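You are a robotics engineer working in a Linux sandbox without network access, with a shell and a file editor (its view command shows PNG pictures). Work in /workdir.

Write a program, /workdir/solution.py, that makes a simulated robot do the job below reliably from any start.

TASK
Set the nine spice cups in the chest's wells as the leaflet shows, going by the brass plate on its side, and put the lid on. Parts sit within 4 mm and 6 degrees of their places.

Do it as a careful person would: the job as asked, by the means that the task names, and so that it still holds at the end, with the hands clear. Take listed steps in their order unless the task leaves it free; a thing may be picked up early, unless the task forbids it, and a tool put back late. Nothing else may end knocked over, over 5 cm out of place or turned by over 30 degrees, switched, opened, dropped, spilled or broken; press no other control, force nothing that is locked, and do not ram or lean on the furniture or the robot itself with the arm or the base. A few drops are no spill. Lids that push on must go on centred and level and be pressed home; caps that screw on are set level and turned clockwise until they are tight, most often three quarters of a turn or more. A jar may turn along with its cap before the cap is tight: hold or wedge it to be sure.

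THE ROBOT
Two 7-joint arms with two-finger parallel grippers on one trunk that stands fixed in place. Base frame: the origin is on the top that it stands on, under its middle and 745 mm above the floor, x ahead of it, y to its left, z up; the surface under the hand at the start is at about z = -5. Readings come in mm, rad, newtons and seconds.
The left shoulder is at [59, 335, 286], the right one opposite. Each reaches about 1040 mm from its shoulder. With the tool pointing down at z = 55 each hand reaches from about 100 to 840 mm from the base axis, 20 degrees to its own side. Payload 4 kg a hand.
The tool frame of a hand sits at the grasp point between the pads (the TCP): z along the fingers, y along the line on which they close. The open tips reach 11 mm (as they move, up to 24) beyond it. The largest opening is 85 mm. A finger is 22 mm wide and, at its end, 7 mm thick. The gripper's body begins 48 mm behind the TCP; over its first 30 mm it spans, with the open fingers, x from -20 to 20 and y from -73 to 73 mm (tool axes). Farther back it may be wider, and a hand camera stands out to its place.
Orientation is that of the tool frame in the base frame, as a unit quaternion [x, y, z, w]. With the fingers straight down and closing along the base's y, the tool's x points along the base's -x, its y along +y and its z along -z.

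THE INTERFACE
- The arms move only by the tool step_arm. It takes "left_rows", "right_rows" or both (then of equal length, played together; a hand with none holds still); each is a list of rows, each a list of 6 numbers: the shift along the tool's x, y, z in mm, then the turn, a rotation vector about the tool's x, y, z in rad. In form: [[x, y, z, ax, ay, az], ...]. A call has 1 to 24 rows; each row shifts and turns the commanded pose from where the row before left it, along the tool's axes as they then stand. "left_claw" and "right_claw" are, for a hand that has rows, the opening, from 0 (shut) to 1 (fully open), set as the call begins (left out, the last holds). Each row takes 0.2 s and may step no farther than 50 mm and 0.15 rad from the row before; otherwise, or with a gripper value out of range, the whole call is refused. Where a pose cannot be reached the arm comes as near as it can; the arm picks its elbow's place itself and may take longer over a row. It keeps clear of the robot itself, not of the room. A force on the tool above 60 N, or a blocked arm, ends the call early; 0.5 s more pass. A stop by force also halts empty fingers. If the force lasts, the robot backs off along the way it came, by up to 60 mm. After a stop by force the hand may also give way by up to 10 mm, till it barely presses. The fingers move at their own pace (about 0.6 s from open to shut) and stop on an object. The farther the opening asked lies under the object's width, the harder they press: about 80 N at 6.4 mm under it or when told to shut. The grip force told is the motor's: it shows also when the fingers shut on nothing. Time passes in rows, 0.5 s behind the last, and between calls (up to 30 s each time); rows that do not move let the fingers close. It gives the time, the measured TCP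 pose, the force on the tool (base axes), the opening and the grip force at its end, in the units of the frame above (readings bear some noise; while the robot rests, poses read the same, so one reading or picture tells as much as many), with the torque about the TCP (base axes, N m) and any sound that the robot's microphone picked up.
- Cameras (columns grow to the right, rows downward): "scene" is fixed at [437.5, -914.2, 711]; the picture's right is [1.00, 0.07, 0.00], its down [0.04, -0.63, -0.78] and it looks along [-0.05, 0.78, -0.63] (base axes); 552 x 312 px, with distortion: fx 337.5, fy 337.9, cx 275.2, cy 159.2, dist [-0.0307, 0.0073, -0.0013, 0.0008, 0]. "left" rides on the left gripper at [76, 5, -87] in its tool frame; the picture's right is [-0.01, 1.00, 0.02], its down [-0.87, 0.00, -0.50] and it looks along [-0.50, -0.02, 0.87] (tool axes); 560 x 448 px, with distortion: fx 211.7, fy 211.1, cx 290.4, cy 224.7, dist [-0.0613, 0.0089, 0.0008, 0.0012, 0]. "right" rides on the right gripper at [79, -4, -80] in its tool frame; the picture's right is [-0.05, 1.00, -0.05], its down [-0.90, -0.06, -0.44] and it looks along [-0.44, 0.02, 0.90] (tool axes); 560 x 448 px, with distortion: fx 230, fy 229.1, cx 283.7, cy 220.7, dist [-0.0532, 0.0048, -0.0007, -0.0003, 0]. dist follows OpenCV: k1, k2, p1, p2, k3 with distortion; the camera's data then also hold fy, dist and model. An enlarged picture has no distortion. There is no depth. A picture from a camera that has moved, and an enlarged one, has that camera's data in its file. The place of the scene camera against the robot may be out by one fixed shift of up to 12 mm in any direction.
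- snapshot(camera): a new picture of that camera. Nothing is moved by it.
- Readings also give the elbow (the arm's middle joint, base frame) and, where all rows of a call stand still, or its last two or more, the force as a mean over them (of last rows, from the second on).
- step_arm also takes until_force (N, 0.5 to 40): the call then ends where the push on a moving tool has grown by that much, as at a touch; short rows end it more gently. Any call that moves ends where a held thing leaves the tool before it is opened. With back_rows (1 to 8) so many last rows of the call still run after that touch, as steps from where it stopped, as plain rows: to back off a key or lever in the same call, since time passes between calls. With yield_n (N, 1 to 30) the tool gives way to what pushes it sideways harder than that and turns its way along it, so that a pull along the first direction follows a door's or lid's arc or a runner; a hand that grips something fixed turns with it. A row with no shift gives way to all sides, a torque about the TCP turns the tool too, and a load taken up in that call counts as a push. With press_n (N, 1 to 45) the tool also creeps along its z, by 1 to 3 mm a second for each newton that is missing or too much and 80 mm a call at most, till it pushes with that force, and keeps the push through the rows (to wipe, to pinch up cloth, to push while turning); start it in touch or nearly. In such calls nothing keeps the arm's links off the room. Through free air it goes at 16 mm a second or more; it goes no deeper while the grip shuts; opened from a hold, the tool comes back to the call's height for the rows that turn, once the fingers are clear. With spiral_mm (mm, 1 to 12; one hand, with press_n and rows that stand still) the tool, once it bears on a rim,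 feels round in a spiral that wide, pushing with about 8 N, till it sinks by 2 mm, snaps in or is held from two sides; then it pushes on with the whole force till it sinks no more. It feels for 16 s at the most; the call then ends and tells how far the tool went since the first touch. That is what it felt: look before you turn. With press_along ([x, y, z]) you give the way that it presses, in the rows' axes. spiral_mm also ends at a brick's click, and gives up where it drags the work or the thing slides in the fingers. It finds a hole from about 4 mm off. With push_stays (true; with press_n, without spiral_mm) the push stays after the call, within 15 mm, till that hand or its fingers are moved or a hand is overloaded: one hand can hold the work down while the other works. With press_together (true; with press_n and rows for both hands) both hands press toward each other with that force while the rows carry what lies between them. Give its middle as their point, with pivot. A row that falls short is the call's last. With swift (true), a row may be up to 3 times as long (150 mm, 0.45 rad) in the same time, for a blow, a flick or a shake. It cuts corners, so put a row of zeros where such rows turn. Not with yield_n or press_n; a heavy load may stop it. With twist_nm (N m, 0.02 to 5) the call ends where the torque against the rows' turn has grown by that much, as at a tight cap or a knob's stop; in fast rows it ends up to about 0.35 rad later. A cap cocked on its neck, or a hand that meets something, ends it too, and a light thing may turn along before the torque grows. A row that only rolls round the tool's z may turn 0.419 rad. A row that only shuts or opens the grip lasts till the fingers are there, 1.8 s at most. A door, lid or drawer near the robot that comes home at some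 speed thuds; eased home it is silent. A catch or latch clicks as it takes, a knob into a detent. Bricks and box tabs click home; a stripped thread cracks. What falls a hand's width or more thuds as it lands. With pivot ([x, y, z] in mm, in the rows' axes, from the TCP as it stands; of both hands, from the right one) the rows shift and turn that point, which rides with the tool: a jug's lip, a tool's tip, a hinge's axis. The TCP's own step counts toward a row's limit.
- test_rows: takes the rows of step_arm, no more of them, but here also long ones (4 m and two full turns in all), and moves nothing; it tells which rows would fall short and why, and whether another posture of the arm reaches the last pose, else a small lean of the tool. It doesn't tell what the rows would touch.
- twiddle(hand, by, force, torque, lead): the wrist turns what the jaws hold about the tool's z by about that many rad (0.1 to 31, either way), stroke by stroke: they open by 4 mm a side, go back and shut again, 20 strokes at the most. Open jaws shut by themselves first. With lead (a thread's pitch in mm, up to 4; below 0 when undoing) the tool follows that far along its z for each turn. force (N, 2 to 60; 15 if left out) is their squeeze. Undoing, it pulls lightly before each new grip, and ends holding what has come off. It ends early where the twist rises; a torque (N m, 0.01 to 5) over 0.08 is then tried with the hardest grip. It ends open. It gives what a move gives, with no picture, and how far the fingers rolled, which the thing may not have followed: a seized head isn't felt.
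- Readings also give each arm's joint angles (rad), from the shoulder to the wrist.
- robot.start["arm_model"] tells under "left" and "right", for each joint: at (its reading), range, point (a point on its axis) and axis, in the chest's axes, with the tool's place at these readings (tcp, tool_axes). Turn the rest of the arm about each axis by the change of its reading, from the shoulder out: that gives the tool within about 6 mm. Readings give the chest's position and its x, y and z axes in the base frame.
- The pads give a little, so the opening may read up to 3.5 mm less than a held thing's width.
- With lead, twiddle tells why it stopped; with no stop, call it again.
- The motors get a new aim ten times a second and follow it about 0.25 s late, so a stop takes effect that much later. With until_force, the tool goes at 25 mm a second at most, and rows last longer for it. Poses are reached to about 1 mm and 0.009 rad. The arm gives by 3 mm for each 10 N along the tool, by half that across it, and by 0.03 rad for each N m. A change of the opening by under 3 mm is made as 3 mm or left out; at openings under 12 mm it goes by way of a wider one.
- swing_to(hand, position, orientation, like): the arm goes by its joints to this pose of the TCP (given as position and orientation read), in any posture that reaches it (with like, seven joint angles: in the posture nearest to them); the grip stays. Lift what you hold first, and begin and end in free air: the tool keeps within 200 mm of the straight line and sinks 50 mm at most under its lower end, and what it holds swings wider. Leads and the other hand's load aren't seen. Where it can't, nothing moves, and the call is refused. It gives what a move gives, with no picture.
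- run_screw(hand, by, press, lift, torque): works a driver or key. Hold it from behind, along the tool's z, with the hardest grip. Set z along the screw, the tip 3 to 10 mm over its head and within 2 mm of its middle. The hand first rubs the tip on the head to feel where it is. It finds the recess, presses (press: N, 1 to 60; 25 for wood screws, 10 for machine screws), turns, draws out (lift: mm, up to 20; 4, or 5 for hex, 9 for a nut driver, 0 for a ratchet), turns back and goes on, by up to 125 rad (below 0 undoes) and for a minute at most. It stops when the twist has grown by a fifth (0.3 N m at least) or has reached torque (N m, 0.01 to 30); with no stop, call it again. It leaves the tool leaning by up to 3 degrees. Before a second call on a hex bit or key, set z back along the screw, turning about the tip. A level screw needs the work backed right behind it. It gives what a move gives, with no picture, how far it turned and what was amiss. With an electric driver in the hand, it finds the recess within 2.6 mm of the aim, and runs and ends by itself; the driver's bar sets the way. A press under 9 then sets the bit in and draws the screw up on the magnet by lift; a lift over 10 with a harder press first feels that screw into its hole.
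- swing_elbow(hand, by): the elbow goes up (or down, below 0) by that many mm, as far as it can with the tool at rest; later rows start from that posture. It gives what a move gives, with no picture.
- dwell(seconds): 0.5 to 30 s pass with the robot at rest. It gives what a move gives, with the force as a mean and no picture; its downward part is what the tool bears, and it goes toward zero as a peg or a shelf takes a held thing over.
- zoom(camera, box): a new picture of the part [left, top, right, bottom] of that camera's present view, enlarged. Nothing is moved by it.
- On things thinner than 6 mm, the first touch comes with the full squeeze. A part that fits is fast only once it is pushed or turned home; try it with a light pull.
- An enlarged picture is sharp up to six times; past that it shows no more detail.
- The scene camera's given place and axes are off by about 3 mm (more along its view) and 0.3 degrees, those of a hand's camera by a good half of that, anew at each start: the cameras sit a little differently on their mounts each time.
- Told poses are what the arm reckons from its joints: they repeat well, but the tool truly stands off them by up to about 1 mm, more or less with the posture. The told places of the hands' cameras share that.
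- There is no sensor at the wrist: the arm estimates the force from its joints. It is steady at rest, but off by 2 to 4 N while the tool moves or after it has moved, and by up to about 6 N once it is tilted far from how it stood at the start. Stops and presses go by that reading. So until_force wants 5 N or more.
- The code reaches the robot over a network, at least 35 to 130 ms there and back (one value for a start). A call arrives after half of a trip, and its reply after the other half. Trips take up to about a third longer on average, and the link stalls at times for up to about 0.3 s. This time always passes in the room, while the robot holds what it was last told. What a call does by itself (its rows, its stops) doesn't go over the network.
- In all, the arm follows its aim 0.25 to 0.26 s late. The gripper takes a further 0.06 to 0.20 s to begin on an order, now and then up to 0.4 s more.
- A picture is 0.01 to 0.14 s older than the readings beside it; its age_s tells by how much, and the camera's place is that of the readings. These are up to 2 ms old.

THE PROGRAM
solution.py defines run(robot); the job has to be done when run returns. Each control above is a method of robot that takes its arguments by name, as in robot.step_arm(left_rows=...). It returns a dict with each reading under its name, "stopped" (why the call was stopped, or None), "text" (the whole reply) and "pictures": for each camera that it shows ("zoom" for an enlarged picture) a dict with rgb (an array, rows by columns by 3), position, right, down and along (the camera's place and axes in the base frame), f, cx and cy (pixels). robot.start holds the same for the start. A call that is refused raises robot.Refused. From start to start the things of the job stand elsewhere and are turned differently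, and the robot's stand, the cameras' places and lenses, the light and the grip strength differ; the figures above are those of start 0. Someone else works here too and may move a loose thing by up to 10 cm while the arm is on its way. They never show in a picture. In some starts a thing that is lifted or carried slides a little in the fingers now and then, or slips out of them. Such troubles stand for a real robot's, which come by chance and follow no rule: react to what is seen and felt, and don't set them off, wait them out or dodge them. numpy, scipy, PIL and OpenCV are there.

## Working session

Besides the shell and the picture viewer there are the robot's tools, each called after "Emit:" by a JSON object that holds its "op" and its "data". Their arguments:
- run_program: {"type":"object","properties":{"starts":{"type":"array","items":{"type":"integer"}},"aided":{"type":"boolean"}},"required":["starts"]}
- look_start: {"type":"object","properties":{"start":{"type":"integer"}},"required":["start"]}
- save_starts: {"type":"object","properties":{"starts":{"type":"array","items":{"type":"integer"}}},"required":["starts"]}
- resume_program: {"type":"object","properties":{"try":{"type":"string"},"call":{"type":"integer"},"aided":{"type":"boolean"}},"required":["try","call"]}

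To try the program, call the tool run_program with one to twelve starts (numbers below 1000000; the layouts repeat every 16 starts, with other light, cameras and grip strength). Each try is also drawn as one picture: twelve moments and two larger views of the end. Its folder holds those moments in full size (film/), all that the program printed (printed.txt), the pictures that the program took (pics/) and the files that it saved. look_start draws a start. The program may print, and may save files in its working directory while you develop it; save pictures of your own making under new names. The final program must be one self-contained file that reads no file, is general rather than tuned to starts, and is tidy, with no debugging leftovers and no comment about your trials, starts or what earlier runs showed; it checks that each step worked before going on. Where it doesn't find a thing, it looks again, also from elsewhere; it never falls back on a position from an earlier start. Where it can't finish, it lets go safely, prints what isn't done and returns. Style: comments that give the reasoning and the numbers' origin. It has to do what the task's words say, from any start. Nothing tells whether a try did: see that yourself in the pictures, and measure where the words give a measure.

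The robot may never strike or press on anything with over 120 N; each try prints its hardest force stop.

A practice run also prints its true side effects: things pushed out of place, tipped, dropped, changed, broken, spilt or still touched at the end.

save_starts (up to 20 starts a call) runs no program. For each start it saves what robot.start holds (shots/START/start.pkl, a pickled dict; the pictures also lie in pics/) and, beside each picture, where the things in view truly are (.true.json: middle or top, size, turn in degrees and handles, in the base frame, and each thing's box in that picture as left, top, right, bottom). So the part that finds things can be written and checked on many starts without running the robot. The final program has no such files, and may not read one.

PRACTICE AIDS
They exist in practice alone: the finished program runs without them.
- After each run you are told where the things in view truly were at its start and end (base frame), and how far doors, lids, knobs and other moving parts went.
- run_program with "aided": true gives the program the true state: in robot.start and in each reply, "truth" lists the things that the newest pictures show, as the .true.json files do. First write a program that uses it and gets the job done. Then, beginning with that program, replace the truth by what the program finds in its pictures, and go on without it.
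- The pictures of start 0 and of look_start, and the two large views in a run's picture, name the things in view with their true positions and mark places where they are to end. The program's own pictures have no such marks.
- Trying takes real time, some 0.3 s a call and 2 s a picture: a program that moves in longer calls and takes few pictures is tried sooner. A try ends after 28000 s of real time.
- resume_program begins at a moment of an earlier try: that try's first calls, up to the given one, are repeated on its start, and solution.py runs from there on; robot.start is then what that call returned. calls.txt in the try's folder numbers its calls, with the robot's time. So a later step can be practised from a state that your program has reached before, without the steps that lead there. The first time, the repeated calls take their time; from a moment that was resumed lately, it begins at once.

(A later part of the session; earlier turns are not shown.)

```bash
cd /workdir && cat ends.py && python3 ends.py <<'E'
1008|338 -206 9 64|338 -206 281 -179 311 -263 394 -232 254 -235 365 -149 308 -123 367 -289 421 -177 21|338 -206 44 154
1014|425 -52 4 -173|425 -54 433 -119 490 -46 417 12 499 -110 361 -61 368 -126 481 20 353 4 18|426 -53 42 97
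1015|404 -73 5 169|404 -75 391 -140 469 -88 417 -10 456 -152 339 -62 326 -127 482 -23 353 4 19|404 -75 43 -11
1016|297 -256 7 -2|296 -256 299 -192 234 -254 296 -319 235 -190 361 -259 363 -195 231 -318 358 -323 20|297 -257 43 -92
1017|382 196 7 69|382 197 322 220 359 137 441 173 298 159 405 256 345 279 418 114 465 233 20|382 196 43 -111
1018|360 -91 14 -89|360 -92 425 -91 360 -26 297 -92 424 -27 362 -157 427 -155 296 -27 298 -158 27|361 -92 50 -179
1020|373 -118 7 -95|373 -118 440 -124 380 -51 308 -112 446 -58 369 -185 435 -190 315 -46 302 -179 21|374 -119 45 -5
1023|292 -250 6 68|292 -250 235 -227 268 -306 348 -273 213 -282 315 -194 259 -171 326 -329 372 -216 18|292 -250 41 -112
E
```

```text
"""rows: start scale | chest x y z yaw | cups in the reply's order (x y), common z | lid x y z yaw"""
import sys,numpy as np
K=[4,1,3,7,0,5,2,6,8]
for l in sys.stdin:
    s,ch,cu,lid=[np.array(p.split(),float) for p in l.split('|')]
    P=np.zeros((9,2)); P[K]=cu[:18].reshape(9,2); a=np.radians(ch[3]); R=np.array([[np.cos(a),-np.sin(a)],[np.sin(a),np.cos(a)]])
    W=np.array([[(k%3-1)*64,(1-k//3)*64] for k in range(9)])@R.T; sc=((P-P.mean(0))*W).sum()/(W*W).sum(); c=ch[:2]+R@[0,.5]
    print(int(s[0]),'scale %.3f worst cup %.1f dz %.1f | lid %.1f dz %.1f turn %.0f'%(sc,np.linalg.norm(P-c-sc*W,axis=1).max(),cu[18]-ch[2]-13*sc,np.linalg.norm(lid[:2]-c),lid[2]-ch[2]-36.5*sc,(lid[3]-ch[3]+45)%90-45))
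1008 scale 0.977 worst cup 1.3 dz -0.7 | lid 0.5 dz -0.6 turn 0
1014 scale 1.022 worst cup 1.6 dz 0.7 | lid 1.1 dz 0.7 turn 0
1015 scale 1.035 worst cup 1.9 dz 0.5 | lid 1.5 dz 0.2 turn 0
1016 scale 0.997 worst cup 1.6 dz 0.0 | lid 1.5 dz -0.4 turn 0
1017 scale 1.001 worst cup 0.9 dz -0.0 | lid 0.5 dz -0.5 turn 0
1018 scale 1.009 worst cup 1.7 dz -0.1 | lid 1.1 dz -0.8 turn 0
1020 scale 1.039 worst cup 2.0 dz 0.5 | lid 1.1 dz 0.1 turn 0
1023 scale 0.950 worst cup 1.5 dz -0.4 | lid 0.5 dz 0.3 turn 0
```

```bash
cd /workdir && cmp solution.py tmp/final_v1.py && echo same && wc -l solution.py && python3 -m py_compile solution.py && grep -nE "open\(|imwrite|\.save|truth|pickle|np\.load|imread" solution.py; sed -n 1,60p solution.py; ls runs | tail -20
```

```text
same
1551 solution.py
"""Sets nine spice cups into the wells of a chest as its leaflet shows, and puts the lid on.

The hand cameras find the chest, the lid, the leaflet and the cups. The colours in the leaflet's view
from above tell which cup goes where, and the brass plate tells which way round the chest stands.
A cup has under 1 mm of play in its well, less than the cameras' mounts are out. So the cameras are
first calibrated on the hands' own pads and on the chest, and each part is measured against its seat
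in one and the same picture just before it goes in, and again once it is let go. A part that was
moved or has slipped is sought anew, and a fallen cup is stood up first.

Units are mm, rad and N, in the base frame unless said otherwise. A "pose" of a hand is
[x, y, z, yaw, tilt]: the TCP, a turn about the vertical, and a lean about the jaws' closing line.
"""
import contextlib
import copy
import functools
import itertools

import cv2
import numpy as np
from scipy.ndimage import gaussian_filter1d, maximum_filter
from scipy.optimize import least_squares, linear_sum_assignment, minimize
from scipy.spatial import ConvexHull
from scipy.spatial.transform import Rotation

HANDS = ("left", "right")
UP = np.array([0.0, 0.0, 1.0])
MAX_GAP = 85.0
REACH = np.array([[-60.0, -860.0], [860.0, 860.0]])    # corners of the area that the hands can get to

# The set's proportions as enlarged pictures show them, given for wells 64 mm apart. Its real size
# differs by some percent, so one common scale is measured on the chest.
PITCH = 64.0
HALF_SIDE = 108.0       # of chest and lid alike
CHEST_TOP = 27.3
LEDGE = 22.0            # the step round the chest on which the lid rests
WELL_RADIUS = 25.95
WELL_FLOOR = 6.0
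CUP_RADIUS = 25.0
CUP_HEIGHT = 42.0
CUP_MOUTH = 24.3        # radius of the rim, which is rolled inward
CUP_HEEL = 2.6          # height of the bevel round its foot
CUP_FILL = 26.4         # where the spice meets the wall
LID_INSIDE = 94.3       # half the width of its window
LID_TOP = 36.3
KNOB_RADIUS = 13.0
# The wells in the leaflet's reading order, which is also the order of its steps. The leaflet draws
# the chest with the brass plate toward the reader; that side is -y here.
WELLS = np.array([[column, -row, 0] for row in (-1, 0, 1) for column in (-1, 0, 1)]) * PITCH
CUP_NAMES = [f"cup {index + 1}" for index in range(len(WELLS))]

# The leaflet stands leaning back. Places on it are in sheet widths, from the middle of its lower edge.
SHEET_SLOPE = np.radians(60)
SHEET_HEIGHT = 0.72
PLAN = (0.304, 0.148, 0.124, 0.124, 0.5)    # the view from above: middle, half sizes, darkness
PRINT = (PLAN, (0.284, 0.306, 0.155, 0.018, 0.3), (-0.26, 0.683, 0.21, 0.022, 0.35),    # plan and headings
         (0.085, 0.62, 0.385, 0.02, 0.25), (-0.06, 0.163, 0.135, 0.118, 0.55),          # parts lists, result
         (-0.36, 0.455, 0.092, 0.074, 0.65), (-0.12, 0.448, 0.092, 0.078, 0.3),         # the five steps
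         (0.12, 0.448, 0.092, 0.078, 0.33), (0.36, 0.448, 0.092, 0.078, 0.35), (-0.36, 0.131, 0.095, 0.09, 0.28))

WHITE = 200.0           # pictures are scaled so that the table has this grey
022_start226
022_start228
022_start236
022_start249
023_start1009
023_start1010
023_start1011
023_start1012
023_start1013
023_start1019
023_start1021
023_start1022
024_start1008
024_start1014
024_start1015
024_start1016
024_start1017
024_start1018
024_start1020
024_start1023
```

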